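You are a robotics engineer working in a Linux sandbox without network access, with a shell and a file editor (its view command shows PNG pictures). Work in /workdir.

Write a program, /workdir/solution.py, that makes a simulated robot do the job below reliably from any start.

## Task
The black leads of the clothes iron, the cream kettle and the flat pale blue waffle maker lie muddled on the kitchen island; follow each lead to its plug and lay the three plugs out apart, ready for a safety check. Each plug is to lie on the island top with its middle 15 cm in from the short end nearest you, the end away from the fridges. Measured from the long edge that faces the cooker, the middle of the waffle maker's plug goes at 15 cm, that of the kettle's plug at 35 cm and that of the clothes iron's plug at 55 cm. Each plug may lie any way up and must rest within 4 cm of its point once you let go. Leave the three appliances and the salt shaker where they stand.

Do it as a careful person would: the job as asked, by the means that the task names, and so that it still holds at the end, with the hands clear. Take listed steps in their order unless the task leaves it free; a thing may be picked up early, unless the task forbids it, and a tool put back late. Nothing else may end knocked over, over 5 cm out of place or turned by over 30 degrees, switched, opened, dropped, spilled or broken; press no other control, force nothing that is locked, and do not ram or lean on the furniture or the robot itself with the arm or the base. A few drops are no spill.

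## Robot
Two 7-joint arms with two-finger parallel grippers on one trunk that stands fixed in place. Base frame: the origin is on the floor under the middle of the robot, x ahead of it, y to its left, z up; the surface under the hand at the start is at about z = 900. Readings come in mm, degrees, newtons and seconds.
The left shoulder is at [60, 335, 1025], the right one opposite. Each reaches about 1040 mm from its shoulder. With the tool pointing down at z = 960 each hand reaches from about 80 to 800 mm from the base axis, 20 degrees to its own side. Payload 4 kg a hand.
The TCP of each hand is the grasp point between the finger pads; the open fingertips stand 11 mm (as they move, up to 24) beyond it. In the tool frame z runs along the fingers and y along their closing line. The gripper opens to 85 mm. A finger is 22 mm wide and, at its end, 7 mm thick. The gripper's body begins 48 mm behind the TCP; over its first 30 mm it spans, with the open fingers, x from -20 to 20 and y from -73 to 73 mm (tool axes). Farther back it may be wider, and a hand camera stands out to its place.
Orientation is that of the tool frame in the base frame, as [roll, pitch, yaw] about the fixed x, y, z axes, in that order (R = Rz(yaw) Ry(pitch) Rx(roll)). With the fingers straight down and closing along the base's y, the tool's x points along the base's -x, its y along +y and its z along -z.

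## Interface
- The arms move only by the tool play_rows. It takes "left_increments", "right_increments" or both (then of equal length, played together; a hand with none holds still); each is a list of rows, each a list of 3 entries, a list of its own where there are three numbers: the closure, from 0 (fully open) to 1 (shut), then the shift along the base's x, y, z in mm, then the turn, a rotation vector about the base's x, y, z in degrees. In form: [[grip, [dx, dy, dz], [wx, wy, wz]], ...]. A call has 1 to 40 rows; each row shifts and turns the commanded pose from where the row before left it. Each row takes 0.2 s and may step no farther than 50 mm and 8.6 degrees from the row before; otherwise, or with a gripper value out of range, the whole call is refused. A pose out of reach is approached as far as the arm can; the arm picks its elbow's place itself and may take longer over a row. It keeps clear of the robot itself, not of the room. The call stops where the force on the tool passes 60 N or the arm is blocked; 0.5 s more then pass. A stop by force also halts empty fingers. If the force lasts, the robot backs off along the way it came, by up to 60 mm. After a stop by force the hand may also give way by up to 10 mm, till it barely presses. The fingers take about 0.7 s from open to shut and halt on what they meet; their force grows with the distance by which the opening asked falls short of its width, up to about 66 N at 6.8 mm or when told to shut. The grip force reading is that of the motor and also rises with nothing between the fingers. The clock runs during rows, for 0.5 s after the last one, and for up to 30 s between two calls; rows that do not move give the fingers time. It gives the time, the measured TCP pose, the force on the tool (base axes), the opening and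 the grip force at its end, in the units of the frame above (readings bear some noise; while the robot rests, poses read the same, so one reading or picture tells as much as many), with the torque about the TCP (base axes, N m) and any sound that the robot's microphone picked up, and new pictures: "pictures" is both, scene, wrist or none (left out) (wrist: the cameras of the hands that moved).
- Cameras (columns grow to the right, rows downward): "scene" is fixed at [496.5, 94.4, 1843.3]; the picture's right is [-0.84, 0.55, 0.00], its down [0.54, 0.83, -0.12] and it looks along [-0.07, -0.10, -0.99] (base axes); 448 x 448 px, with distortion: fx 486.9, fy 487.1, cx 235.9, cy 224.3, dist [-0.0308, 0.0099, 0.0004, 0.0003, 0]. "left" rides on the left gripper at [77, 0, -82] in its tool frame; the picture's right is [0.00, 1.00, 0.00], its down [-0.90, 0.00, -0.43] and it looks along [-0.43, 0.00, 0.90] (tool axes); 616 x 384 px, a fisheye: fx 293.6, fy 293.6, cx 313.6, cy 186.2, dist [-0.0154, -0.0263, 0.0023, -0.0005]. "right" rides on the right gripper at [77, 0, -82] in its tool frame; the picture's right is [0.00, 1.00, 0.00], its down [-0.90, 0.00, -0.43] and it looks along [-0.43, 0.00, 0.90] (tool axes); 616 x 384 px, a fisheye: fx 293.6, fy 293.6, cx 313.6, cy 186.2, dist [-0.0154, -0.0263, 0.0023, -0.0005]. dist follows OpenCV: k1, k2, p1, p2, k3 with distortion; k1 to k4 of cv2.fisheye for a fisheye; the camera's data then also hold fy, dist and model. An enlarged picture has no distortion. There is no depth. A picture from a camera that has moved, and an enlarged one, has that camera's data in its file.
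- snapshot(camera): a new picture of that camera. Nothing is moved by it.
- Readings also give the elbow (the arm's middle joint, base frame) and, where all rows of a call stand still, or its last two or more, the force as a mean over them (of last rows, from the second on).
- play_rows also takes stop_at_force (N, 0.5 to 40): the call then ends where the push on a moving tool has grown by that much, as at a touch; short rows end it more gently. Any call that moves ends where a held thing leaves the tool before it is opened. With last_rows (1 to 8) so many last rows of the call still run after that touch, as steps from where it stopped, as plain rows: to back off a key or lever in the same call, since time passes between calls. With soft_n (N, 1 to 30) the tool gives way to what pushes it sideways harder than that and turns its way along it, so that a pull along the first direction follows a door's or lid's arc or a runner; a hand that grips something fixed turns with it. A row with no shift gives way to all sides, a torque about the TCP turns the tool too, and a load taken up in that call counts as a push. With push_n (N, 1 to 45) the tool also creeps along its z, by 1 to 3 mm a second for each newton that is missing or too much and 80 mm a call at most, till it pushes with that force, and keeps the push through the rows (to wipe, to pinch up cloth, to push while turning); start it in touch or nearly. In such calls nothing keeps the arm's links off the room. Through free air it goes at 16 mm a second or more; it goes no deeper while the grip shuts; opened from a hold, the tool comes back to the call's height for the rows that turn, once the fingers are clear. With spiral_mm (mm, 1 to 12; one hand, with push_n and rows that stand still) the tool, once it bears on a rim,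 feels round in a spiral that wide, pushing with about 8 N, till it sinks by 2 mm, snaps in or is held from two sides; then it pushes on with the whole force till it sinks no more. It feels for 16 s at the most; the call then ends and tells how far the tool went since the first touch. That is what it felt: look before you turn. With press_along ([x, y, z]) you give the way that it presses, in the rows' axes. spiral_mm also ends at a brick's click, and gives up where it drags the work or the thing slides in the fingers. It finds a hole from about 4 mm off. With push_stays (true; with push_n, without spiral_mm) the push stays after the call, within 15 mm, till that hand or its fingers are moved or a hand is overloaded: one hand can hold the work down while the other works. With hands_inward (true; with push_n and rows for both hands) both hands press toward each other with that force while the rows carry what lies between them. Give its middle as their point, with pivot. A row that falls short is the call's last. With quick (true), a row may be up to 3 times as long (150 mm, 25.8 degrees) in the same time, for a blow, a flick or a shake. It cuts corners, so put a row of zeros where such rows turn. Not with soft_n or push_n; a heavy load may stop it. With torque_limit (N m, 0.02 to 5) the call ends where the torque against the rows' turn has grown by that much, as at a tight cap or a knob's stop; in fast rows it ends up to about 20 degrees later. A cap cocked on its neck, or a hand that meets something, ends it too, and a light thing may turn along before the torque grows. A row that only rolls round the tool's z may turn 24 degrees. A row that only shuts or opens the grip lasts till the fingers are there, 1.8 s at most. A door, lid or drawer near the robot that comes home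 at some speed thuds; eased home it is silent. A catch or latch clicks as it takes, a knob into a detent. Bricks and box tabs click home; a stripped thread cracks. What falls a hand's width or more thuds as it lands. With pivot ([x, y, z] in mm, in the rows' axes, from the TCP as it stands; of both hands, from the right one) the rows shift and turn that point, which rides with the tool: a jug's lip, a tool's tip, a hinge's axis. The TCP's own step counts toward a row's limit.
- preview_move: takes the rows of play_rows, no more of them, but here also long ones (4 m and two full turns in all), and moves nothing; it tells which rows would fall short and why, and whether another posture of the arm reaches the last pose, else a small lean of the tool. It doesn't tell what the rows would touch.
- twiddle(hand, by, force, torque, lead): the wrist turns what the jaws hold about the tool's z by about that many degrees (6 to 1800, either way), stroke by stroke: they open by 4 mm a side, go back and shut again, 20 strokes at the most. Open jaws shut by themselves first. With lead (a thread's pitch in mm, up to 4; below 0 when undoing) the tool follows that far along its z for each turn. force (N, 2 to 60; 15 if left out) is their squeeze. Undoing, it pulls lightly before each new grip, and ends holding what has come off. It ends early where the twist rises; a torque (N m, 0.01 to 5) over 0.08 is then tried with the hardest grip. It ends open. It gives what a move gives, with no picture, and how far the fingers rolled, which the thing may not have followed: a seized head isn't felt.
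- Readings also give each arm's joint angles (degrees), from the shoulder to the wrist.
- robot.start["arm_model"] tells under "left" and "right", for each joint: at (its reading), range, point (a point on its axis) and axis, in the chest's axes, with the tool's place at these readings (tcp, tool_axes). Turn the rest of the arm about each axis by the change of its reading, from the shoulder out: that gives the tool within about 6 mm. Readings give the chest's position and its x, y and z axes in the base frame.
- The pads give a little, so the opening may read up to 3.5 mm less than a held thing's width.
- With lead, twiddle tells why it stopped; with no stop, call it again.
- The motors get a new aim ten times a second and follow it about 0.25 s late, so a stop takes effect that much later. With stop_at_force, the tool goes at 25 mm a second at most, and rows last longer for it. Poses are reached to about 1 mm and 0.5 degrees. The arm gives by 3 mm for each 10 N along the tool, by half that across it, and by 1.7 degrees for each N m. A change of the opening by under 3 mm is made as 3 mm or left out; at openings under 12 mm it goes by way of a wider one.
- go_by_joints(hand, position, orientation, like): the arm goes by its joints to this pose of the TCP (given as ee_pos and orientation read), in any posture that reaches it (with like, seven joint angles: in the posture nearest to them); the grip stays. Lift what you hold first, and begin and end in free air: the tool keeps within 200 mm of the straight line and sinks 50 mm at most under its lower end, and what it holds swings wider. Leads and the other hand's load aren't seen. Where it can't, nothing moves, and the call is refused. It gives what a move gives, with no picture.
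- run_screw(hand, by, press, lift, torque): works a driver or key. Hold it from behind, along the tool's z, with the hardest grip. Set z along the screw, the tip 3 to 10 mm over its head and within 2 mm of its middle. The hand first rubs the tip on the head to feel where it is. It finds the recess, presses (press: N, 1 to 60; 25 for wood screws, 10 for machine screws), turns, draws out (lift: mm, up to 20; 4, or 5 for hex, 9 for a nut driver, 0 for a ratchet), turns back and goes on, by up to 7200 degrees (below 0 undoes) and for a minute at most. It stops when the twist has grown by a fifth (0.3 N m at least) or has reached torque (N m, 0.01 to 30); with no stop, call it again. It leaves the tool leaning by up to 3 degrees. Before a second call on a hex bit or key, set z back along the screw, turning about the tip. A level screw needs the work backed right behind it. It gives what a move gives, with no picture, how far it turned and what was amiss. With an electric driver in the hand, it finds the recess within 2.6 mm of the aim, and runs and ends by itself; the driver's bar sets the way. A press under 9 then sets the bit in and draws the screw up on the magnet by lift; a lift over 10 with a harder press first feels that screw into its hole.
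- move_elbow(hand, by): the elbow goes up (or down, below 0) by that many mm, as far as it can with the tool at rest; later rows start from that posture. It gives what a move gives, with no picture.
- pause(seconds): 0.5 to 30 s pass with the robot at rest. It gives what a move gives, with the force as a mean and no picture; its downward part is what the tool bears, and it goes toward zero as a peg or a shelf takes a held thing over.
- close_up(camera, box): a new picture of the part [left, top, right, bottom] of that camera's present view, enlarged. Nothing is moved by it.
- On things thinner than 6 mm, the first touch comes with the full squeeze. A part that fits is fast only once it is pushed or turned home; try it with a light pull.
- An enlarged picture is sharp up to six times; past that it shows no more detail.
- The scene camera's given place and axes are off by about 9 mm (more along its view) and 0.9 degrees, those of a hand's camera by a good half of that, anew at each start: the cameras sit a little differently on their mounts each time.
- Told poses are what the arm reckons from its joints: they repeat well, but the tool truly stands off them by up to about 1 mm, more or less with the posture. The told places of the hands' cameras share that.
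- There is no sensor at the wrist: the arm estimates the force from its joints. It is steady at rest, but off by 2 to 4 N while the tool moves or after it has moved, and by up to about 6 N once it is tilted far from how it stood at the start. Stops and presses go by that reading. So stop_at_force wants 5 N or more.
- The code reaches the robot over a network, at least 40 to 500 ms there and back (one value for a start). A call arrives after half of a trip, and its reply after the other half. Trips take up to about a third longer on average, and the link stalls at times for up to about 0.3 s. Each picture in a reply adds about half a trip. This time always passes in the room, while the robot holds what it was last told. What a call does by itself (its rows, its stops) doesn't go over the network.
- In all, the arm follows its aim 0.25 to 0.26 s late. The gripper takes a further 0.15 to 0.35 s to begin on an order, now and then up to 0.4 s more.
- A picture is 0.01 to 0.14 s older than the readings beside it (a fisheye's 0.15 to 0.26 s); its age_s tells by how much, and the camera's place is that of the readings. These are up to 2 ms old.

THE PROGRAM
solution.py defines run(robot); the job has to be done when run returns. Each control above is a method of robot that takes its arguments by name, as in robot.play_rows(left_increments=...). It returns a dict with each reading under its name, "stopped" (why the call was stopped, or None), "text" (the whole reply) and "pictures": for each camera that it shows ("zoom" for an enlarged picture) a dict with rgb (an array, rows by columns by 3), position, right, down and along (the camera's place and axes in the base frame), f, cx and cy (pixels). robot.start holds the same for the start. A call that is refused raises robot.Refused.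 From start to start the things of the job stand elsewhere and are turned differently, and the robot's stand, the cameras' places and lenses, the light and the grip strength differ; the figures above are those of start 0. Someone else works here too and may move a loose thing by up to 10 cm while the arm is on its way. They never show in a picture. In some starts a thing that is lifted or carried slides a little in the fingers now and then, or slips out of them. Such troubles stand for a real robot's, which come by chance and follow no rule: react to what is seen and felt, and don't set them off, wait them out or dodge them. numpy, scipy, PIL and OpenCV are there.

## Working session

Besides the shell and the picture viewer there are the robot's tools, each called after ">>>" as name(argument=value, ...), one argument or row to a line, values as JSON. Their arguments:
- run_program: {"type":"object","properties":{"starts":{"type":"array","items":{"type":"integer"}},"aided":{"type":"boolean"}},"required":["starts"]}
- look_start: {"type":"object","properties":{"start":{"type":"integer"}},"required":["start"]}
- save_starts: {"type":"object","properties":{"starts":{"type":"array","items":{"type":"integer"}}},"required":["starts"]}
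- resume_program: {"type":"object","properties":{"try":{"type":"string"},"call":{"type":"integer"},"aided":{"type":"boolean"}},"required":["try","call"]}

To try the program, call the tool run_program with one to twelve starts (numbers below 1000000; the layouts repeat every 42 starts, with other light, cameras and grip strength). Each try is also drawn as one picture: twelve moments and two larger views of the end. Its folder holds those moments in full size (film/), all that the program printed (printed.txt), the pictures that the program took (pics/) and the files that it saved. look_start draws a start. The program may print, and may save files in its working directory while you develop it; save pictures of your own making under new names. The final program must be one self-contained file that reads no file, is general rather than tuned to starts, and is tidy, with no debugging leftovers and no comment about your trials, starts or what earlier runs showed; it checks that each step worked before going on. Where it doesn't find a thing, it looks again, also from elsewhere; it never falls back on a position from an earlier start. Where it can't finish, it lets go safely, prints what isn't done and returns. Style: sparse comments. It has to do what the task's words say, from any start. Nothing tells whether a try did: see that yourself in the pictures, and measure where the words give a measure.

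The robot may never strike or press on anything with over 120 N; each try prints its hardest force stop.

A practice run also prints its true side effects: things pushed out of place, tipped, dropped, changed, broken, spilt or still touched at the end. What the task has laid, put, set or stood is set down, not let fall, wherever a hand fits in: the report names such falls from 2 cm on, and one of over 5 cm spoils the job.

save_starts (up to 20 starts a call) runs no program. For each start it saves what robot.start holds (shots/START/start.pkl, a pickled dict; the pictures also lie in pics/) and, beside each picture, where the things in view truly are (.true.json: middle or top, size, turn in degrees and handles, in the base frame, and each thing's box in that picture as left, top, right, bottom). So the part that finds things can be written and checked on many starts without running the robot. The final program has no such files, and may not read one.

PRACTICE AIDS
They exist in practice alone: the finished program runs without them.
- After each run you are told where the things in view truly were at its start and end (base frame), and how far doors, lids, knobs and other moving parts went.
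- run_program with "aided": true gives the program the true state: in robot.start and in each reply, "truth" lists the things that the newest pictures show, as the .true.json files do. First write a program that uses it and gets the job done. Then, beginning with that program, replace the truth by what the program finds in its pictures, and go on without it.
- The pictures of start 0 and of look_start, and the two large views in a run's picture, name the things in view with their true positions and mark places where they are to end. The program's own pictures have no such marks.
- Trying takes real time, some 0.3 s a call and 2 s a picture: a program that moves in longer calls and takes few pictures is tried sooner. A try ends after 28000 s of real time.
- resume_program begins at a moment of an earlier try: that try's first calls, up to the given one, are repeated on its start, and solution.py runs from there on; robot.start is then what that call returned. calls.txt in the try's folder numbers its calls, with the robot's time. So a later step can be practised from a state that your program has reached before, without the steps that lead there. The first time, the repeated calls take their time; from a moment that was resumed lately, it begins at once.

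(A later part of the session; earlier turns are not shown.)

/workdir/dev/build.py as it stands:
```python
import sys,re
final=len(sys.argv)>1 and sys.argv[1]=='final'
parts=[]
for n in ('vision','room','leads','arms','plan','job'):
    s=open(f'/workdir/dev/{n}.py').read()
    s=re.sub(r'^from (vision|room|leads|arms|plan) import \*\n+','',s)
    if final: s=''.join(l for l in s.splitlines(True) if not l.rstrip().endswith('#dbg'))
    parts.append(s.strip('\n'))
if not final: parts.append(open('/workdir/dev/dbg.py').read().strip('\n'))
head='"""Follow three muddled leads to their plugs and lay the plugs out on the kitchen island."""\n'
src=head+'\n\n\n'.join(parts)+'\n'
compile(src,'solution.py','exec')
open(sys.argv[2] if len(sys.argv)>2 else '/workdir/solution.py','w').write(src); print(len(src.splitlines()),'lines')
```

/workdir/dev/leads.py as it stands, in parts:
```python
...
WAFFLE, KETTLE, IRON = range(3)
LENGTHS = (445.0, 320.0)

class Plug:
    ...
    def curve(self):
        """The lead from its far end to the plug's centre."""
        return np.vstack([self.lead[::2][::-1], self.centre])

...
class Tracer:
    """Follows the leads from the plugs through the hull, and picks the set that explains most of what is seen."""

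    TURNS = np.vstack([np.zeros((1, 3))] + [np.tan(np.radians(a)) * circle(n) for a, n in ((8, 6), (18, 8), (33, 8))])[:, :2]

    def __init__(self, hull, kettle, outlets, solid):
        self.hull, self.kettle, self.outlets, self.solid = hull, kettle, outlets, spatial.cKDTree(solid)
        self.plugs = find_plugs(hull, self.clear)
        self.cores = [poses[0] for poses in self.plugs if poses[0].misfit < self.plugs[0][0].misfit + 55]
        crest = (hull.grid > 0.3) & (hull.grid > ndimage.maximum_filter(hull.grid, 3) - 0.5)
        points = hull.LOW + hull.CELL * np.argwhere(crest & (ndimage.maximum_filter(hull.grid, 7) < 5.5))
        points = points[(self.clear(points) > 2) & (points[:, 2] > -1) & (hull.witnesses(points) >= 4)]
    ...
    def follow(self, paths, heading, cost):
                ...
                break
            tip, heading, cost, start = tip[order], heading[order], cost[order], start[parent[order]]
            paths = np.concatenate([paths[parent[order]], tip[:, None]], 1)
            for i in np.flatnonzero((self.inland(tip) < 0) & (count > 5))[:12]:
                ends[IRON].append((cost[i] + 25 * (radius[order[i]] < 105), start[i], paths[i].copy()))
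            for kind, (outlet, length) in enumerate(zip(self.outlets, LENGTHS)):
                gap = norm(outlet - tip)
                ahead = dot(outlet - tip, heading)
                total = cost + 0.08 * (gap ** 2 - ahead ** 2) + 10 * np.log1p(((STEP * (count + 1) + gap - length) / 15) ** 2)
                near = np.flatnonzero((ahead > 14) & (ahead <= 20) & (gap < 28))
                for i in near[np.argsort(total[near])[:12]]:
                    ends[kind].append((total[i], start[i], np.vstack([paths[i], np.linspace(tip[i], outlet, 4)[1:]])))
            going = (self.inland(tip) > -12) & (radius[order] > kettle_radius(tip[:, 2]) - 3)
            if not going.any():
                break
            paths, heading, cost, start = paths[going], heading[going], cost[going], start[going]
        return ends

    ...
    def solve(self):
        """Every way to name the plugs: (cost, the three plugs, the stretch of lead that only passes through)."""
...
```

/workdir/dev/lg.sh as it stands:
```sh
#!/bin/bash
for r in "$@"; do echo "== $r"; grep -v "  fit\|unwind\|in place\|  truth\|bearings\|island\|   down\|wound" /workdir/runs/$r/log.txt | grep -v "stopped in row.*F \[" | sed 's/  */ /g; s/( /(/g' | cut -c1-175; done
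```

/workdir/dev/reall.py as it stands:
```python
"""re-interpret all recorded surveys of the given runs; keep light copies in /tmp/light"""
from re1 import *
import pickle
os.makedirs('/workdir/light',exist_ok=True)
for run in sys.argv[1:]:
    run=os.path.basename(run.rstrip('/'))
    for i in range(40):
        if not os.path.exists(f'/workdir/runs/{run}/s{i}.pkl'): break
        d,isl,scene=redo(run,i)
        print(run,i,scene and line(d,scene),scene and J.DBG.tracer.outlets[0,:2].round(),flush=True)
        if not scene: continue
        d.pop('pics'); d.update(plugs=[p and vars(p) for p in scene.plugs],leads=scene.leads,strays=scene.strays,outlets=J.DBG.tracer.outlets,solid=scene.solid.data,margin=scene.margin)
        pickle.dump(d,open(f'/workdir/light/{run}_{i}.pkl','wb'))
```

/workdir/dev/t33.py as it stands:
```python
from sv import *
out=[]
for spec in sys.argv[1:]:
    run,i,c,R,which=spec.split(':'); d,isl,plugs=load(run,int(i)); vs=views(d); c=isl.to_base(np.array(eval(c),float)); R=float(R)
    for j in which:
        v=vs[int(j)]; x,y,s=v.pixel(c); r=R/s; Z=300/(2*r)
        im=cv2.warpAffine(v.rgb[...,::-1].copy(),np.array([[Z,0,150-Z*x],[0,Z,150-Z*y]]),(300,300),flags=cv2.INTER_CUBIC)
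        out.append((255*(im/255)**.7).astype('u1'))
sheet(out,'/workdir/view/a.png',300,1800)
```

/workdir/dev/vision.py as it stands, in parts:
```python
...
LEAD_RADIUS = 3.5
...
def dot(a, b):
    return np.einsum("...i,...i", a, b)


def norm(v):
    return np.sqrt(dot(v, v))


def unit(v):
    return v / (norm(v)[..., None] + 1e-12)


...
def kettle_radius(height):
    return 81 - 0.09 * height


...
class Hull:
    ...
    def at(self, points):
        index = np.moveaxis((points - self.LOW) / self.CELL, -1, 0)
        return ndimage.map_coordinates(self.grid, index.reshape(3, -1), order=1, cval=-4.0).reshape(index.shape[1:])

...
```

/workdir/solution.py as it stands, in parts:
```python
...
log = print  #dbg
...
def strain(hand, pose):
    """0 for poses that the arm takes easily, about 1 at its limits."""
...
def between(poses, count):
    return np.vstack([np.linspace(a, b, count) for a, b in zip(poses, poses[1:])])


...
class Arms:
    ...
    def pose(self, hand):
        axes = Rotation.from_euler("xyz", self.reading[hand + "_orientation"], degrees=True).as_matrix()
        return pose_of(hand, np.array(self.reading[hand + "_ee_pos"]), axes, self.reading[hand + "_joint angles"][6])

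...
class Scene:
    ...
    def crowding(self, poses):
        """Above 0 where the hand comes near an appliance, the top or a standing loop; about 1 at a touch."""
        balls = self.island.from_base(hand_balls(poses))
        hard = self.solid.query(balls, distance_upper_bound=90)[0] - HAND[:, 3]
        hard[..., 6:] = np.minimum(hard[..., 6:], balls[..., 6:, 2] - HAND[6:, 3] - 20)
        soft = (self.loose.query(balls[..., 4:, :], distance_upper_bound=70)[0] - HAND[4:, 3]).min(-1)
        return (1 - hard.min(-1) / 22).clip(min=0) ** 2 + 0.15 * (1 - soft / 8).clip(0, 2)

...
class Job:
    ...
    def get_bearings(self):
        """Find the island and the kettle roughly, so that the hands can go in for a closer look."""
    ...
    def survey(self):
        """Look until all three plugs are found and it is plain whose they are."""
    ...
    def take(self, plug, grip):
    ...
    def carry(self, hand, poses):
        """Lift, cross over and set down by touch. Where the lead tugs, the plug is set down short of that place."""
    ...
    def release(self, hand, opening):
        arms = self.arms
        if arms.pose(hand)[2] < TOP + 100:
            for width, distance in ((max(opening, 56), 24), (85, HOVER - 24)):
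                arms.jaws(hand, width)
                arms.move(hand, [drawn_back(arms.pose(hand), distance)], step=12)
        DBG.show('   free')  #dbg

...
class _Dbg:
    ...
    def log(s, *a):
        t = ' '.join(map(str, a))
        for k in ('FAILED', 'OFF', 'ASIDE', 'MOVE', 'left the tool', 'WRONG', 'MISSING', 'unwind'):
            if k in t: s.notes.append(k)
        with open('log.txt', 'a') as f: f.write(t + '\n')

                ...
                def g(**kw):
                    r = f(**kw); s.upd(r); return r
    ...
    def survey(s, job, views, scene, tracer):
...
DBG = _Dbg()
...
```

View /workdir/view/a.png

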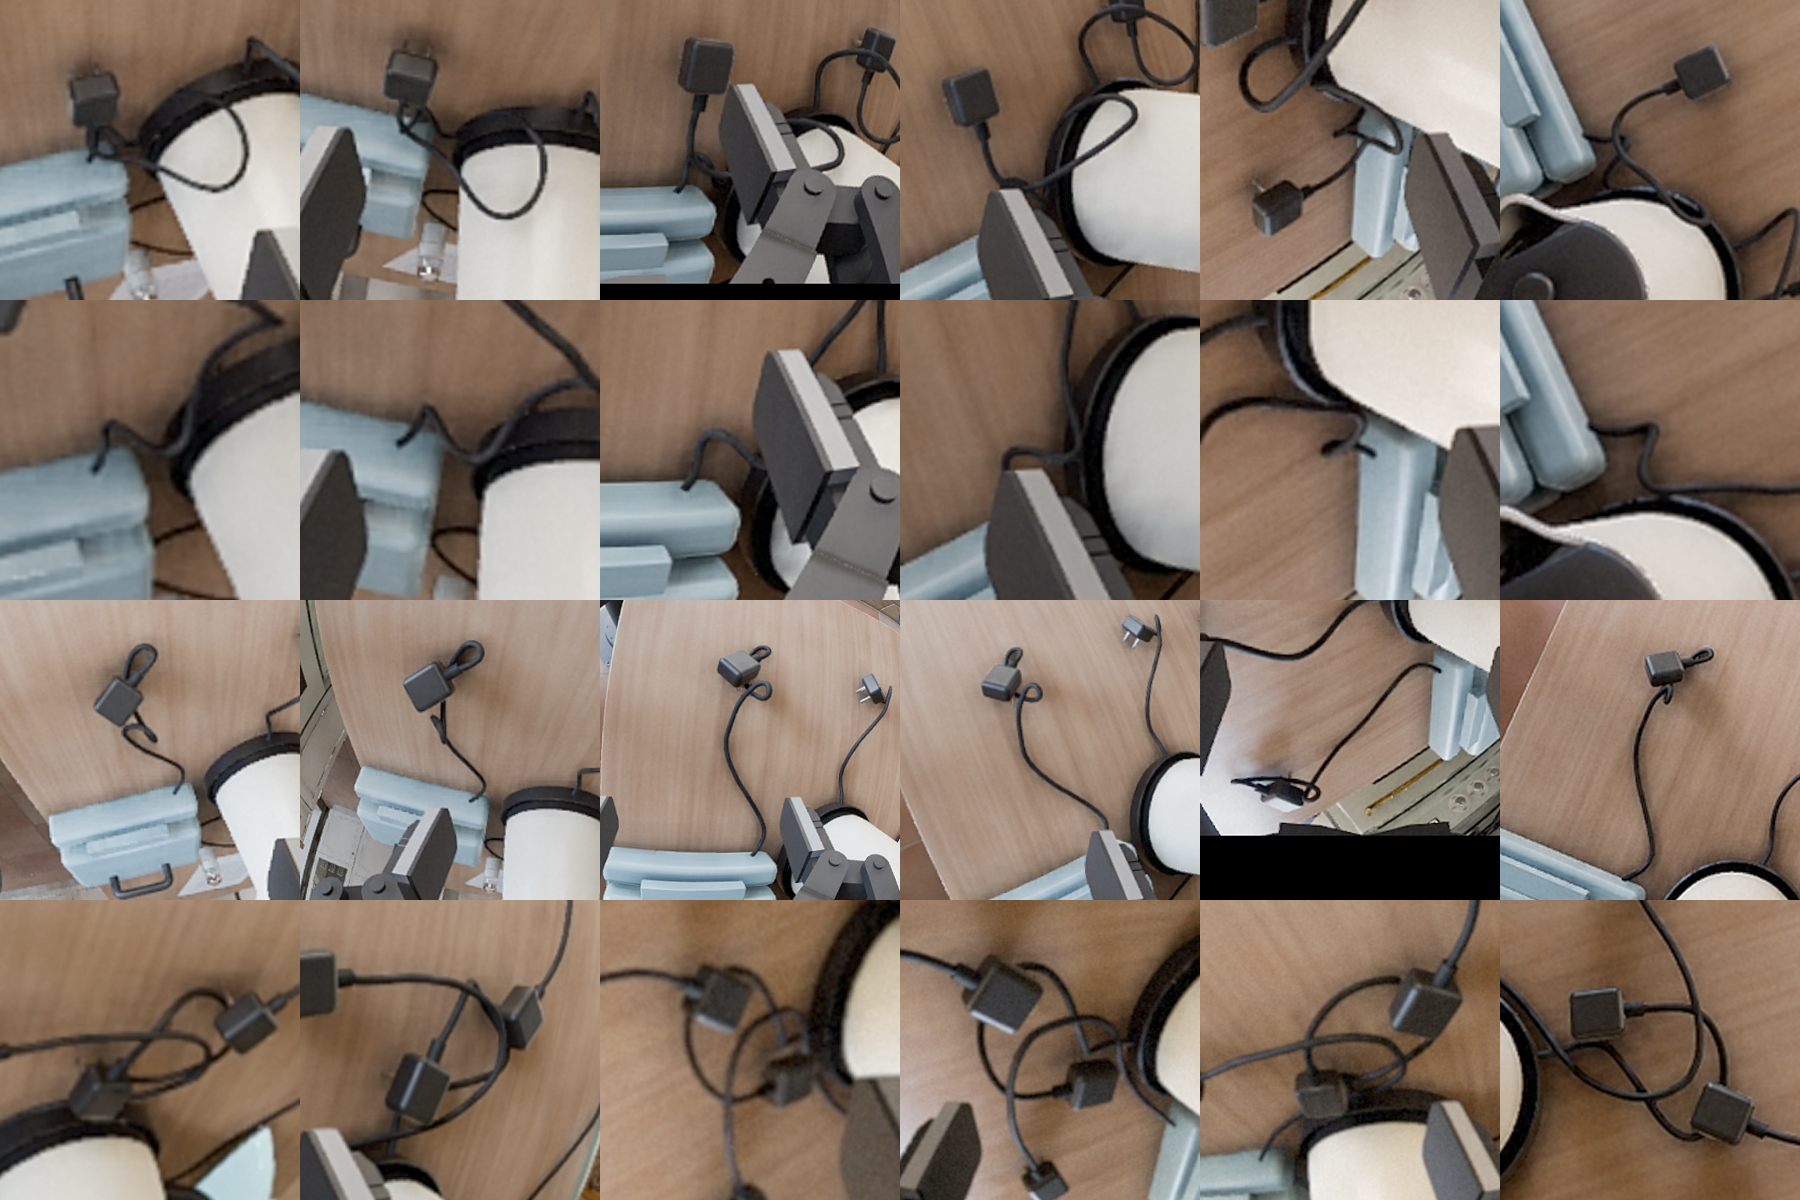

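```bash
cd /workdir/dev; python t33.py 009_start23:0:290,270,30:150:012358 009_start23:1:260,270,30:170:28 009_start23:2:260,270,30:170:28  009_start23:3:260,270,30:170:28; ./lg.sh 009_start23 | grep "MOVE\|cost" | cut -c1-150
```

```text
MOVE K home score 77 effort [ 2. 11. 0.] way [247. 359. 150. 350.]
 cost 35 left [678. 26. 939. 152. -5. -20.] [628. 71. 944. 302. 0. 0.] width 36
MOVE I home score 30 effort [ 2. 14. 1.] way [201. 437. 150. 550.]
 cost 4 left [716. 105. 938. 157. 4. -12.] [761. 219. 938. 157. 4. -12.] width 36
MOVE W home score 16 effort [ 2. 15. 0.] way [282. 192. 150. 150.]
 cost 4 left [ 598. -123. 939. 162. -2. -10.] [479. -58. 938. 222. 0. -0.] width 36
MOVE W home score 14 effort [ 1. 15. 0.] way [246. 205. 150. 150.]
 cost 8 right [584. -89. 936. -24. 3. -1.] [ 479. -54. 936. -279. 1. 3.] width 36
```

View /workdir/view/a.png

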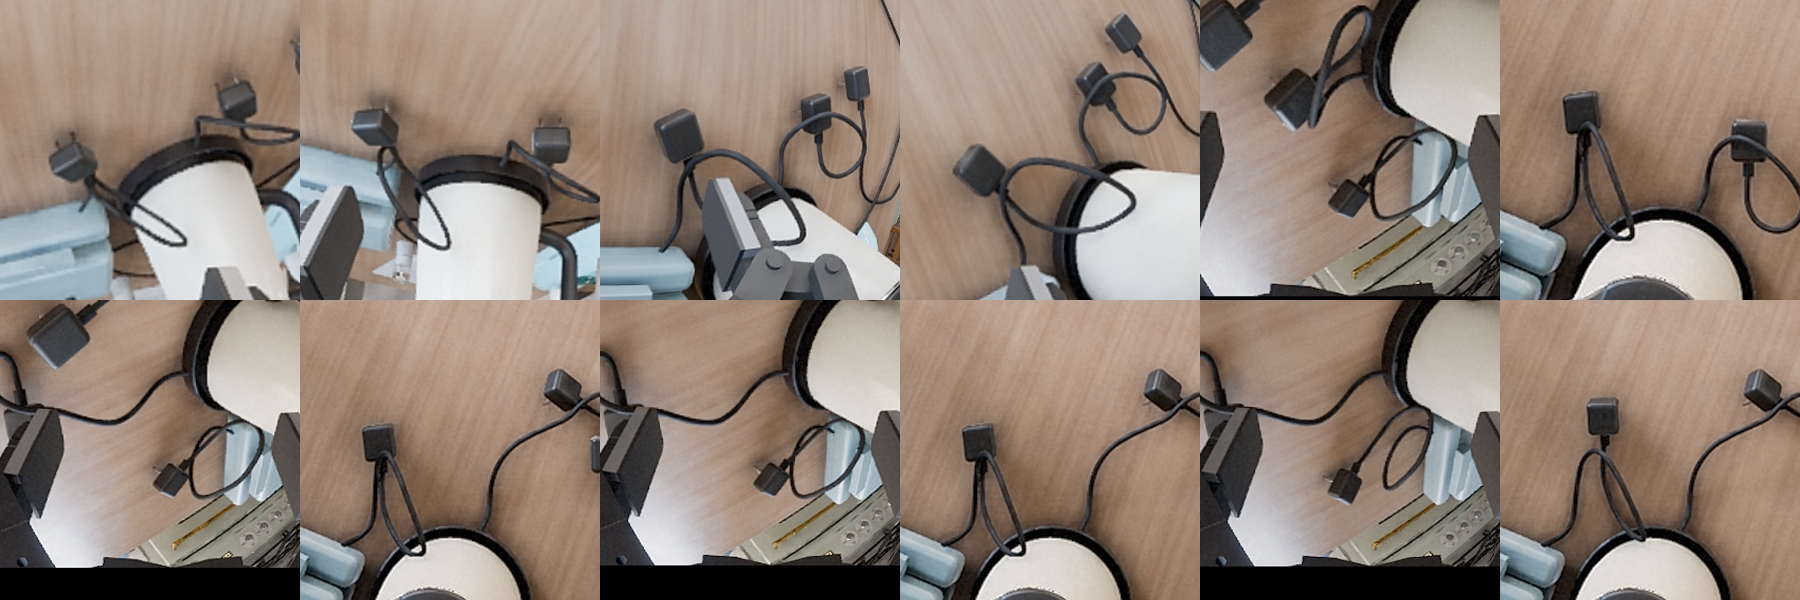

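```bash
cd /workdir/dev; cat > exp.py <<'E'


def experiment(job, kind, steps):
    arms, scene, island = job.arms, job.scene, job.island
    steps = np.array(steps, float)
    delta = np.c_[steps[:, :3] @ island.axes, steps[:, 3], np.zeros((len(steps), 2))]
    grips = [g for g in scene.grips(kind) if g.width == 36][:150]
    def cost(g):
        sw = between([g.pose, *(g.pose + delta)], 6)
        return g.cost + 80 * strain(g.hand, sw).max() + 100 * scene.crowding(sw).max()
    grip = min(grips, key=cost); hand = job.last_hand = grip.hand
    log('EXP', steps.tolist(), cost(grip), hand, grip.pose.round())
    DBG.act = dict(kind=kind, hand=hand, poses=np.vstack([grip.pose, grip.pose + delta, grip.pose + delta[-1] * (1, 1, 0, 1, 1, 1)]), width=grip.width, stages=[])
    if job.take(scene.plugs[kind], grip):
        job.carry(hand, DBG.act['poses'])
    job.release(hand, grip.opening)
    job.survey()


def work(job):
    job.get_bearings(); job.survey()
    up = (0, 0, 35, 0)
    experiment(job, 0, [up, (-195, -110, 170, -30), up])
    experiment(job, 0, [up, (-70, -65, 35, 0), (-70, -65, 35, 270), (-70, -65, 35, 0), up])
    experiment(job, 0, [up, (-70, -65, 35, 0), (-70, -65, 35, -270), (-70, -65, 35, 0), up])


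Job.work = work
E
python build.py; cat exp.py >> ../solution.py
```

```text
1289 lines
```

>>> run_program(
  starts=[19],
  aided=true,
)

```text
start 19: the program ran to its end; ended at 328 s after 89 calls; force stops 0; side effects: none; picture: runs/014_start19/film.png
truly, at the start (base frame, mm): waffle iron plug middle [541.0, -100.0, 920.0], turned 43.0 degrees; island top top [923.0, -293.0, 900.0], turned -45.0 degrees; kettle base plug middle [610.0, 76.0, 921.0], turned -90.0 degrees; iron plug middle [713.0, 118.0, 921.0], turned -96.0 degrees; kettle base cord middle [588.0, -17.0, 912.0]; waffle iron cord middle [648.0, -110.0, 919.0]; kettle lid middle [766.0, -153.0, 1115.0], turned to -0.0 degrees (shut 0.0, open 82.0); kettle middle [786.0, -133.0, 1014.0], turned 45.0 degrees; waffle iron lid middle [664.0, -367.0, 955.0], turned to -0.0 degrees (shut 0.0, open 100.0); kettle base middle [764.0, -156.0, 911.0], turned 45.0 degrees; waffle iron middle [670.0, -373.0, 931.0], turned 45.0 degrees; iron cord middle [761.0, 45.0, 848.0]
truly, at the end (base frame, mm): waffle iron plug middle [379.0, 5.0, 921.0], turned -57.0 degrees; kettle base plug middle [609.0, 76.0, 921.0], turned -91.0 degrees; iron plug middle [713.0, 118.0, 921.0], turned -96.0 degrees; waffle iron lid middle [633.0, -353.0, 955.0], turned to -0.0 degrees (shut 0.0, open 100.0); waffle iron middle [640.0, -358.0, 931.0], turned 58.0 degrees; waffle iron dial middle [772.0, -380.0, 931.0], turned to 0.0 degrees (shut 0.0, open 200.0)
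truly, parts that move: kettle lid turns from 0 (shut) to 82 (open) degrees: -0 at the start, -0 to -0 on the way, -0 at the end; waffle iron lid turns from 0 (shut) to 100 (open) degrees: -0 at the start, -0 to -0 on the way, -0 at the end; waffle iron dial turns from 0 (shut) to 200 (open) degrees: 0 at the start, 0 to 0 on the way, 0 at the end; kettle switch turns from 0 (shut) to 14 (open) degrees: 0 at the start, 0 to 0 on the way, 0 at the end; right stool seat slides from 0 (shut) to 140 (open) mm: 135 at the start, 135 to 135 on the way, 135 at the end; iron heat dial turns from 0 (shut) to 270 (open) degrees: 0 at the start, 0 to 0 on the way, 0 at the end
The three plugs lie at their points.
[119.  40.  70.] surveys 4 {'unwind': 1} {'waffle iron lid': 34, 'waffle iron': 34, 'waffle iron dial': 50} t328 real 916
```

```bash
cd /workdir/dev; cut -c1-190 ../runs/014_start19/log.txt | grep -v "fit\|in place\|down"; python t33.py 014_start19:0:230,250,30:230:289 014_start19:1:230,250,30:230:289 014_start19:2:230,250,30:230:289 014_start19:3:230,250,30:230:289
```

```text
bearings 0.62 18 [[-19.0, 6.0], [-19.0, 6.0]] [-8. 15.]
   unwind right [-73.  29. -74.  75.  28.  96. 109.] [-44.  15. -19.  76.   5.  89. 131.]
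  island 0.72 [[0.0, -1.0], [0.0, -1.0]]
SURVEY 0 margin 145 | [224. 218.] m4 L450 e1 y0 t20/20 | [147. 391.] m1 L325 e0 y0 t2/0 | [191. 494.] m2 L200 e0 y0 t4/6  strays 387
  truth        w( 223, 217, 20) y 178 t 20 k( 147, 390, 21) y  45 t  0 i( 190, 493, 21) y  39 t  6 [100.  41.  70.] t40 
EXP [[0.0, 0.0, 35.0, 0.0], [-195.0, -110.0, 170.0, -30.0], [0.0, 0.0, 35.0, 0.0]] 1.3863314070772055 left [ 543. -104.  939.  132.    2.   -2.]
   grip 36.0   w( 223, 215, 20) y 178 t 21 k( 147, 390, 21) y  45 t  0 i( 190, 493, 21) y  39 t  6 [99. 41. 70.] t64 
   over        w( 224, 216, 54) y 178 t 21 k( 147, 390, 21) y  45 t  0 i( 190, 493, 21) y  39 t  6 [100.  41.  70.] t89 
   stopped stopped in row 10 (left hand): F [[-0.8, 0.5, 0.8]]
   set  z939   w( 224, 216, 20) y 178 t 21 k( 147, 390, 21) y  45 t  0 i( 190, 493, 21) y  39 t  6 [100.  41.  70.] t92 
   free        w( 181, 201, 16) y 174 t 45 k( 147, 390, 21) y  45 t  0 i( 190, 493, 21) y  39 t  6 [60. 41. 70.] t98 
SURVEY 1 margin 111 | [183. 201.] m14 L445 e1 y0 t46/45 | [148. 391.] m3 L325 e0 y0 t1/0 | [191. 494.] m2 L200 e0 y0 t4/6  strays 429
  truth        w( 181, 201, 16) y 174 t 45 k( 147, 390, 21) y  45 t  0 i( 190, 493, 21) y  39 t  6 [60. 41. 70.] t129 
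EXP [[0.0, 0.0, 35.0, 0.0], [-70.0, -65.0, 35.0, 0.0], [-70.0, -65.0, 35.0, 270.0], [-70.0, -65.0, 35.0, 0.0], [0.0, 0.0, 35.0, 0.0]] 4.526191948423004 right [ 494.  -74.  930. -230.  -25.  
   grip 36.0   w( 182, 200, 17) y 173 t 44 k( 147, 390, 21) y  45 t  0 i( 190, 493, 21) y  39 t  6 [60. 41. 70.] t152 
   over        w( 181, 201, 51) y 174 t 44 k( 147, 389, 21) y  44 t  0 i( 190, 493, 21) y  39 t  6 [60. 40. 70.] t192 
   set  z930   w( 181, 201, 17) y 174 t 44 k( 147, 389, 21) y  44 t  0 i( 190, 493, 21) y  39 t  6 [60. 40. 70.] t194 
   free        w( 176, 204, 20) y-139 t 90 k( 147, 389, 21) y  44 t  0 i( 190, 493, 21) y  39 t  6 [61. 40. 70.] t200 
SURVEY 2 margin 185 | [170. 199.] m38 L445 e9 y-3 t89/90 | [148. 392.] m4 L325 e1 y0 t1/0 | [191. 494.] m2 L200 e0 y0 t4/6  strays 402
  truth        w( 176, 204, 20) y-139 t 90 k( 147, 389, 21) y  44 t  0 i( 190, 493, 21) y  39 t  6 [61. 40. 70.] t231 
EXP [[0.0, 0.0, 35.0, 0.0], [-70.0, -65.0, 35.0, 0.0], [-70.0, -65.0, 35.0, -270.0], [-70.0, -65.0, 35.0, 0.0], [0.0, 0.0, 35.0, 0.0]] 24.21579790476904 right [486. -75. 940.  -7.  -3. -10.]
   grip 36.0   w( 176, 203, 20) y-143 t 90 k( 147, 389, 21) y  44 t  0 i( 190, 493, 21) y  39 t  6 [60. 40. 70.] t252 
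   over        w( 176, 203, 54) y-143 t 90 k( 147, 389, 21) y  44 t  0 i( 190, 493, 21) y  39 t  6 [60. 40. 70.] t291 
   stopped stopped in row 9 (right hand): F [[-0.2, -0.8, 2.9]]
   set  z941   w( 176, 203, 20) y-143 t 90 k( 147, 389, 21) y  44 t  0 i( 190, 493, 21) y  39 t  6 [60. 40. 70.] t294 
   free        w( 121, 218, 73) y 121 t105 k( 147, 389, 21) y  44 t  0 i( 190, 493, 21) y  39 t  6 [74. 40. 70.] t300 
SURVEY 3 margin 169 | [ 35. 178.] m40 L465 e1 y-1 t47/44 | [147. 391.] m6 L325 e0 y0 t5/0 | [191. 494.] m2 L200 e0 y0 t4/6  strays 421
  truth        w(  34, 177, 21) y  78 t 44 k( 147, 389, 21) y  44 t  0 i( 190, 493, 21) y  39 t  6 [119.  40.  70.] t328 {'waffle iron lid': 34, 'waffle iron': 34, 'waffle iron dial': 50}
FINAL          w(  34, 177, 21) y  78 t 44 k( 147, 389, 21) y  44 t  0 i( 190, 493, 21) y  39 t  6 [119.  40.  70.] t328 {'waffle iron lid': 34, 'waffle iron': 34, 'waffle iron dial': 50}
```

View /workdir/view/a.png

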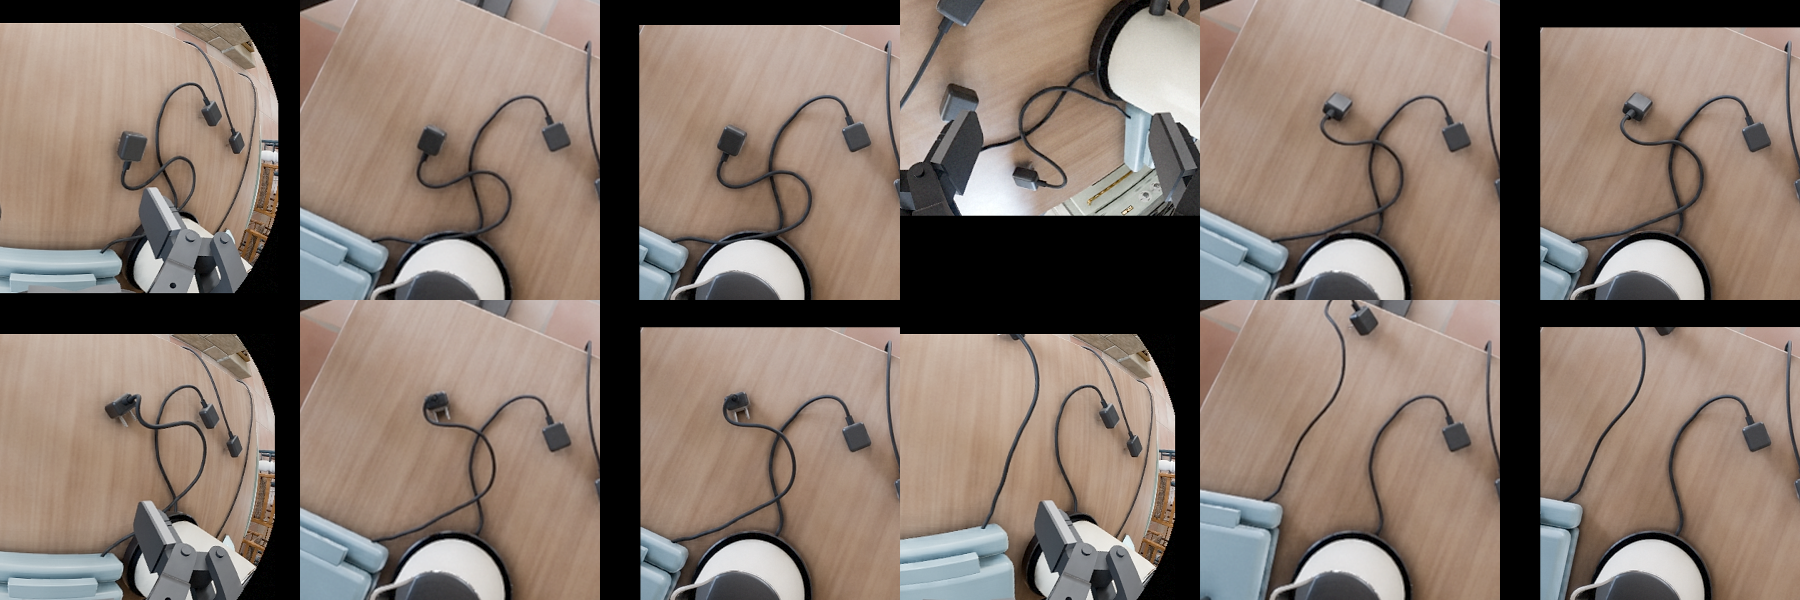

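```bash
cd /workdir/dev; export OMP_NUM_THREADS=1 OPENBLAS_NUM_THREADS=1
python - <<'E'
s=open('leads.py').read()
s=s.replace("LENGTHS = (445.0, 320.0)","LENGTHS = (445.0, 320.0)")
s=s.replace("for a, n in ((8, 6), (18, 8), (33, 8))])","for a, n in ((8, 6), (18, 8), (33, 8))])")
s=s.replace("total = cost + 0.08 * (gap ** 2 - ahead ** 2) +","total = cost + 0.03 * (gap ** 2 - ahead ** 2) +")
s=s.replace("near = np.flatnonzero((ahead > 14) & (ahead <= 20) & (gap < 28))","near = np.flatnonzero((ahead > 0) & (gap > 15) & (gap < 22))")
open('leads.py','w').write(s)
E
nohup python reall.py ../runs/014_start19 ../runs/013_* ../runs/011_* ../runs/010_* > /tmp/reall.txt 2>&1 &
cat > rods.py <<'E'
from arms import *

# Balls (x, y, z, radius, weight in N) on which a plug rests, and capsules (two ends, radius) by which it meets the leads.
FEET = np.array([(14.5 * x, 16.5 * y, 8 * z, 3.5, 1 / 8) for x in (-1, 1) for y in (-1, 1) for z in (-1, 1)]
                + [(6.3 * x, 2.2 * y, -30.5, 1, 0) for x in (-1, 1) for y in (-1, 1)])
SHELL = np.array([(0, -33, 1, 0, -20, 1, 5), (-7, -9, 0, -7, 9, 0, 11.5), (7, -9, 0, 7, 9, 0, 11.5), (-5, 0, -26, 5, 0, -26, 5)], float)


def skew(v):
    return (v @ np.cross(np.eye(3)[None], np.eye(3)[:, None]).reshape(3, 9)).reshape(*v.shape, 3)


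def cross(a, b):
    return a[..., [1, 2, 0]] * b[..., [2, 0, 1]] - a[..., [2, 0, 1]] * b[..., [1, 2, 0]]


def rotate(by, v):
    """Turns vectors by small rotation vectors (radians)."""
    half = cross(by, v)
    return v + (half + 0.5 * cross(by, half)) / (1 + 0.25 * dot(by, by))[..., None]


def resample(curve, spacing):
    along = np.r_[0, np.cumsum(norm(np.diff(curve, axis=0)))]
    marks = np.linspace(0, along[-1], max(round(along[-1] / spacing), 1) + 1)
    return np.column_stack([np.interp(marks, along, values) for values in curve.T])


class Rods:
    """Copies of the leads as chains of links. Their joints are springs that take a set beyond a certain bend."""

    def __init__(self, plugs, kettle, back, P, spacing=20.0, count=1):
        self.kettle, self.back, self.P = kettle, back, P
        links, roots, owner, arms, balls, shells, self.plug = [], [], [], [], [], [], {}
        for kind, plug in plugs.items():
            nodes = resample(plug.lead[::-1], spacing)
            first = len(links)
            links += [*np.diff(nodes, axis=0), plug.centre - nodes[-1]]
            roots += [nodes[0]] * len(nodes)
            owner += [kind] * len(nodes)
            last = len(links) - 1
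            for i in range(first, last):
                balls.append((i, links[i], LEAD_RADIUS, norm(links[i]), 0))
                shells.append((i, np.zeros(3), links[i], LEAD_RADIUS))
            self.plug[kind] = last, slice(len(balls), len(balls) + len(FEET))
            balls += [(last, plug.points(foot[:3]) - nodes[-1], foot[3], 0, foot[4]) for foot in FEET]
            shells += [(last, plug.points(s[:3]) - nodes[-1], plug.points(s[3:6]) - nodes[-1], s[6]) for s in SHELL]
        self.roots, self.owner, n = np.array(roots), np.array(owner), len(links)
        self.ball_body, ball_arms, self.radius, self.length, self.share = map(np.array, zip(*balls))
        self.shell_body, starts, ends, self.thick = map(np.array, zip(*shells))
        self.body = np.r_[np.arange(n), self.ball_body, self.shell_body, self.shell_body]
        self.parts = np.cumsum([n, len(balls), len(shells)])
        self.moves = np.tril(self.owner[:, None] == self.owner).astype(float)
        self.before = self.moves - np.eye(n)
        self.upper = np.kron(self.moves.T - 0.5 * np.eye(n), np.ones((3, 3)))
        a, b = np.triu_indices(len(shells), 1)
        apart = (self.owner[self.shell_body[a]] != self.owner[self.shell_body[b]]) | ((self.shell_body[b] - self.shell_body[a]) * spacing > 55)
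        self.pairs = a[apart], b[apart]
        self.span = np.full(n, spacing)
        self.arms = np.vstack([links, ball_arms, starts, ends])[None]
        self.bend, self.speed = np.zeros((2, 1, n, 3))
        self.stretch, self.load = np.zeros((1, 2, len(balls), 3)), np.zeros((1, 2, len(balls)))
        self.rub = np.zeros((1, len(shells)))
        self.pick(np.zeros(count, int))

    def pick(self, index):
        for name in ("arms", "bend", "speed", "stretch", "load", "rub"):
            setattr(self, name, getattr(self, name)[index])
        return self

    def points(self):
        """Joints, balls, and the two ends of the capsules."""
        joints = self.roots + self.before @ self.arms[:, :self.parts[0]]
        return joints, *np.split(joints[:, self.body] + self.arms, self.parts, 1)[1:]

    def pose(self, kind):
        corners = self.points()[1][:, self.plug[kind][1]][:, :8]
        return corners.mean(1), np.swapaxes(np.linalg.pinv(FEET[:8, :3]) @ corners, 1, 2)

    def fixed(self, balls):
        """Gaps and normals to the top, and to the nearest appliance."""
        out = balls - (*self.kettle, 0)
        out[..., 2] = 0
        radius, z, out, up = norm(out), balls[..., 2], unit(out), np.array([0, 0, 1.0])
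        edge = np.stack([radius - 86, z - 19], -1)
        rim = np.where(edge.max(-1, keepdims=True) > 0, edge.clip(min=0), edge == edge.max(-1, keepdims=True))
        rim = unit(rim)
        gaps = np.stack([dot(rim, edge) - 4, radius - kettle_radius(z), np.maximum(self.back + 4 - balls[..., 0], 0 * z - 50)])
        normals = np.stack([rim[..., :1] * out + rim[..., 1:] * up, out, 0 * out - (1, 0, 0)])
        nearest = gaps.argmin(0)[None]
        gap, normal = np.take_along_axis(gaps, nearest, 0)[0], np.take_along_axis(normals, nearest[..., None], 0)[0]
        return np.stack([z, gap], 1) - self.radius, np.stack([0 * normal + up, normal], 1)

    def meeting(self, starts, ends, count):
        """The pairs of capsules that come nearest to each other: their indices, gap, normal and place."""
        middles, size = (starts + ends) / 2, norm(ends[0] - starts[0]) / 2 + self.thick
        a, b = self.pairs
        squares = dot(middles, middles)
        far = np.sqrt(abs(squares[:, a] + squares[:, b] - 2 * (middles @ middles.transpose(0, 2, 1))[:, a, b])) - size[a] - size[b]
        near = np.argpartition(far, 3 * count, 1)[:, :3 * count]
        rows, a, b = np.arange(len(starts))[:, None], a[near], b[near]
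        p, d, q, e = starts[rows, a], (ends - starts)[rows, a], starts[rows, b], (ends - starts)[rows, b]
        dd, ee, de, dr, er = dot(d, d), dot(e, e), dot(d, e), dot(d, q - p), dot(e, q - p)
        s = ((dr * ee - er * de) / (dd * ee - de ** 2 + 1e-6)).clip(0, 1)
        t = ((s * de - er) / ee).clip(0, 1)
        p, q = p + ((t * de + dr) / dd).clip(0, 1)[..., None] * d, q + t[..., None] * e
        gap = norm(p - q) - self.thick[a] - self.thick[b]
        near = np.argsort(gap, 1)[:, :count]
        return [values[rows, near] for values in (a, b, gap, unit(p - q), (p + q) / 2)]

    @staticmethod
    def contact(gap, normal, move, stretch, load, friction, hardness, play):
        """Stiffness and force of contacts that are expected to move like this."""
        sink = gap + dot(normal, move)
        slip = stretch + move - normal * dot(normal, stretch + move)[..., None]
        hard, grip = hardness * ((sink < 0) | (load > 0)), friction * load / np.maximum(norm(slip), play)
        matrix = (hard - grip)[..., None, None] * normal[..., None] * normal[..., None, :] + grip[..., None, None] * np.eye(3)
        return matrix, -(hard * gap)[..., None] * normal - grip[..., None] * stretch, hard

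    def step(self, held=None, aim=None, rounds=2, pace=1.0):
        """One step towards balance, with the held plug's feet drawn to `aim`; returns the hand's force."""
        P = self.P
        joints, balls, starts, ends = self.points()
        count, n = joints.shape[:2]
        rows = np.arange(count)[:, None]
        screws = np.concatenate([np.broadcast_to(np.eye(3), (count, n, 3, 3)), skew(joints)], 2)
        wide = screws.transpose(0, 2, 1, 3).reshape(count, 6, 3 * n)

        def lever(points):
            return np.concatenate([-skew(points), np.broadcast_to(np.eye(3), (*points.shape, 3))], -1)

        levers, carried = lever(balls), self.moves[self.ball_body]
        gap, normal = self.fixed(balls)
        a, b, pair_gap, pair_normal, place = self.meeting(starts, ends, 4 * len(self.plug) - 1)
        sign = np.repeat(self.moves[self.shell_body[a]] - self.moves[self.shell_body[b]], 3, -1)
        across = (lever(place).reshape(count, -1, 6) @ wide).reshape(count, -1, 3, 3 * n) * sign[:, :, None]
        pair_load = np.minimum(self.rub[rows, a], self.rub[rows, b]) * (pair_gap < 0.3)
        weight = P["w"] * self.length + P["m"] * self.share
        drag, pull = P["drag"] * weight, weight[..., None] * (0, 0, -1.0) + 0 * balls
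        if held is not None:
            feet = self.plug[held][1]
            drag = drag + 0 * balls[..., 0]
            drag[:, feet] += 2
            pull[:, feet] += 2 * (aim - balls[:, feet])
        friction = np.where(self.length > 0, P["mu_lead"], P["mu_plug"])[..., None, :]
        hardness = np.where(self.length > 0, 0.1, 0.6)
        tangent = unit(self.arms[:, :n])
        axial = tangent[..., None] * tangent[..., None, :]
        change = self.speed * pace

        def moved(change):
            twist = carried @ (screws @ change[..., None])[..., 0]
            return twist[..., 3:] + cross(twist[..., :3], balls), (across @ change.reshape(count, 1, -1, 1))[..., 0]

        move, pair_move = moved(change)
        for _ in range(rounds):
            matrix, force, hard = self.contact(gap, normal, move[:, None], self.stretch, self.load, friction, hardness, 0.7)
            matrix, force = matrix.sum(1) + drag[..., None, None] * np.eye(3), force.sum(1) + pull
            composite = (carried.T @ (levers.transpose(0, 1, 3, 2) @ matrix @ levers).reshape(count, -1, 36)).reshape(count, n, 6, 6)
            wrench = carried.T @ np.concatenate([cross(balls, force), force], -1)
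            system = wide.transpose(0, 2, 1) @ (composite @ screws).transpose(0, 2, 1, 3).reshape(count, 6, -1) * self.upper
            system = system + system.transpose(0, 2, 1)
            soft = self.yielding(self.bend + change, tangent)
            spring = (P["EI"] / self.span)[..., None, None] * (soft[0][..., None, None] * (np.eye(3) - axial) + (P["g"] * soft[1])[..., None, None] * axial)
            torque = wrench[..., :3] + cross(wrench[..., 3:], joints) - (spring @ self.bend[..., None])[..., 0]
            system.reshape(count, n, 3, n, 3)[:, np.arange(n), :, np.arange(n)] += np.swapaxes(spring + P["visc"] * np.eye(3), 0, 1)
            matrix, force, pair_hard = self.contact(pair_gap, pair_normal, pair_move, 0 * pair_move, pair_load, P["mu_pair"], 1.0, 0.15)
            flat = across.reshape(count, -1, 3 * n).transpose(0, 2, 1)
            system += flat @ (matrix @ across).reshape(count, -1, 3 * n)
            change = np.linalg.solve(system, torque.reshape(count, -1, 1) + flat @ force.reshape(count, -1, 1)).reshape(count, n, 3)
            move, pair_move = moved(change)
            self.load = (-hard * (gap + dot(normal, move[:, None]))).clip(min=0)
            pair_load = (-pair_hard * (pair_gap + dot(pair_normal, pair_move))).clip(min=0)
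        turns = self.moves @ change
        scale = 1 / np.maximum.reduce([norm(move).max(1) / 16, norm(turns).max(1) / 0.45, np.ones(count)])[:, None, None]
        self.speed, turns, move = change * scale, turns * scale, move * scale
        self.arms = rotate(turns[:, self.body], self.arms)
        bend = self.bend + self.speed
        soft, twist = self.yielding(bend, tangent), tangent * dot(tangent, bend)[..., None]
        self.bend = rotate(turns - self.speed / 2, soft[0][..., None] * (bend - twist) + soft[1][..., None] * twist)
        slip = self.stretch + move[:, None]
        slip -= normal * dot(normal, slip)[..., None]
        self.stretch = slip * ((self.load > 0) * 0.7 / np.maximum(norm(slip), 0.7))[..., None]
        self.rub = np.zeros_like(self.rub)
        for side in (a, b):
            np.maximum.at(self.rub, (rows, side), pair_load)
        self.rub = ndimage.maximum_filter1d(self.rub, 3)
        return 0 if held is None else 2 * (aim - (balls + move)[:, feet]).sum(1)

    def yielding(self, bend, tangent):
        P = self.P
        twist = dot(bend, tangent)
        size = np.sqrt((dot(bend, bend) - (1 - P["mix"]) * twist ** 2).clip(min=0)) + 1e-9
        soft = np.minimum(P["ky"] * self.span / size, 1)
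        return soft, np.where(P["mix"] > 0, soft, np.minimum(P["kt"] * self.span / (abs(twist) + 1e-9), 1))
E
sleep 420; cat /tmp/reall.txt | cut -c1-150 | head -40
```

```text
014_start19 0 margin 47 | m4 L450 e1 y0 t22/20 | m1 L325 e0 y0 t2/0 | m2 L200 e0 y0 t4/6  [402. 196.]
014_start19 1 margin 75 | m14 L445 e1 y0 t46/45 | m3 L325 e0 y0 t0/0 | m2 L200 e0 y0 t4/6  [402. 197.]
014_start19 2 margin 160 | m38 L450 e9 y177 t88/90 BAD | m4 L325 e1 y0 t1/0 | m2 L200 e0 y0 t5/6  [402. 197.]
014_start19 3 margin 181 | m40 L455 e1 y-1 t47/44 | m6 L325 e0 y0 t5/0 | m2 L200 e0 y0 t4/6  [367. 177.]
013_start19 0 margin 55 | m4 L450 e1 y0 t20/20 | m0 L325 e0 y-1 t1/0 | m3 L200 e1 y-1 t5/6  [402. 197.]
013_start19 1 margin 55 | m4 L450 e1 y1 t20/20 | m6 L325 e0 y-1 t1/0 | m3 L150 e0 y0 t6/9  [402. 200.]
013_start19 2 margin 40 | m5 L450 e0 y0 t26/26 | m4 L325 e0 y0 t0/0 | m2 L150 e0 y0 t6/9  [402. 196.]
013_start19 3 margin 40 | m8 L450 e1 y0 t27/27 | m5 L325 e1 y0 t1/0 | m2 L150 e0 y1 t7/9  [402. 198.]
013_start19 4 margin 47 | m7 L450 e2 y0 t26/26 | m7 L320 e1 y0 t1/0 | m2 L155 e0 y0 t5/9  [402. 198.]
013_start19 5 margin 42 | m8 L450 e1 y0 t29/26 | m2 L325 e1 y0 t0/0 | m2 L150 e0 y1 t6/9  [402. 196.]
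013_start19 6 margin 32 | m16 L445 e1 y0 t29/26 | m5 L320 e1 y-1 t2/0 | m2 L150 e0 y0 t5/9  [402. 198.]
013_start19 7 margin 61 | m13 L445 e1 y-1 t26/26 | m4 L325 e1 y0 t1/0 | m2 L150 e0 y0 t6/9  [402. 196.]
013_start19 8 margin 32 | m10 L445 e1 y1 t28/26 | m4 L320 e1 y-1 t2/0 | m2 L150 e0 y1 t6/9  [402. 201.]
013_start19 9 margin 46 | m10 L450 e1 y-1 t27/26 | m4 L325 e1 y0 t2/0 | m2 L155 e0 y1 t6/9  [402. 196.]
013_start19 10 margin 56 | m6 L445 e1 y0 t27/26 | m4 L320 e0 y0 t2/0 | m3 L155 e0 y0 t6/9  [402. 199.]
013_start19 11 margin 43 | m7 L445 e1 y0 t27/26 | m4 L325 e1 y0 t0/0 | m2 L150 e0 y0 t6/9  [402. 196.]
013_start20 0 margin 111 | m2 L450 e0 y4 t18/14 | m49 L330 e1 y0 t2/1 | m2 L225 e0 y0 t4/5  [402. 196.]
013_start20 1 margin 103 | m3 L450 e0 y3 t18/14 | m33 L330 e0 y0 t6/1 | m3 L145 e1 y0 t7/8  [402. 196.]
013_start20 2 margin 123 | m128 L450 e10 y-25 t69/70 BAD | m10 L325 e1 y-1 t2/3 | m5 L145 e1 y0 t7/8  [402. 196.]
013_start20 3 margin 96 | m134 L450 e10 y-18 t70/70 BAD | m7 L330 e2 y0 t6/3 | m3 L145 e1 y0 t7/8  [402. 197.]
013_start20 4 margin 97 | m14 L450 e0 y4 t47/44 | m3 L330 e1 y0 t0/3 | m2 L145 e1 y0 t7/8  [402. 196.]
013_start20 5 margin 92 | m44 L450 e0 y1 t43/44 | m0 L325 e1 y1 t2/3 | m2 L145 e1 y0 t7/8  [402. 196.]
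013_start21 0 margin 178 | m3 L450 e1 y-1 t1/1 | m8 L320 e1 y-1 t7/6 | m2 L245 e1 y0 t9/8  [397. 195.]
013_start21 1 margin 166 | m3 L450 e0 y0 t5/3 | m2 L330 e1 y0 t8/6 | m1 L245 e1 y0 t10/8  [397. 194.]
013_start21 2 margin 173 | m3 L455 e0 y0 t6/3 | m10 L330 e1 y-2 t27/24 | m1 L245 e1 y0 t9/8  [397. 192.]
013_start21 3 margin 168 | m2 L450 e0 y0 t5/3 | m10 L320 e1 y-1 t47/45 | m2 L245 e1 y0 t8/8  [397. 193.]
013_start21 4 margin 154 | m7 L450 e0 y0 t2/3 | m10 L320 e0 y0 t46/45 | m3 L155 e0 y1 t6/7  [397. 194.]
013_start21 5 margin 153 | m2 L450 e0 y0 t6/3 | m20 L315 e2 y-2 t47/45 | m3 L155 e0 y1 t7/7  [397. 193.]
013_start21 6 margin 153 | m1 L450 e0 y0 t6/3 | m18 L320 e1 y-3 t46/45 | m3 L155 e0 y1 t6/7  [397. 193.]
013_start21 7 margin 148 | m11 L450 e1 y0 t4/3 | m13 L315 e1 y-2 t48/45 | m3 L155 e0 y-2 t9/7  [398. 193.]
013_start21 8 margin 154 | m2 L450 e0 y0 t5/3 | m9 L315 e1 y-2 t44/42 | m4 L155 e0 y0 t5/7  [397. 194.]
013_start24 0 margin 58 | m1 L450 e0 y0 t3/1 | m1 L325 e0 y0 t8/7 | m2 L400 e2 y-1 t7/2  [402. 201.]
013_start24 1 margin 164 | m1 L450 e0 y0 t9/8 | m1 L320 e0 y0 t10/12 | m3 L380 e1 y0 t1/0  [402. 197.]
013_start24 2 margin 165 | m2 L445 e0 y0 t9/8 | m1 L320 e0 y0 t10/12 | m3 L215 e1 y-2 t5/6  [402. 198.]
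013_start24 3 margin 42 | m36 L450 e9 y1 t65/65 BAD | m5 L320 e0 y0 t23/22 | m3 L215 e1 y-2 t6/6  [402. 198.]
013_start24 4 margin 26 | m53 L450 e1 y0 t5/5 | m4 L325 e0 y0 t30/29 | m2 L215 e0 y0 t8/6  [402. 201.]
013_start24 5 margin 57 | m54 L430 e8 y178 t82/96 | m6 L320 e0 y0 t38/38 | m2 L215 e1 y-1 t6/6  [402. 201.]
013_start24 6 margin 1 | m5 L475 e61 y102 t31/88 BAD | m43 L10 e61 y-104 t87/30 BAD | m3 L215 e0 y-1 t6/6  [402. 198.]
```

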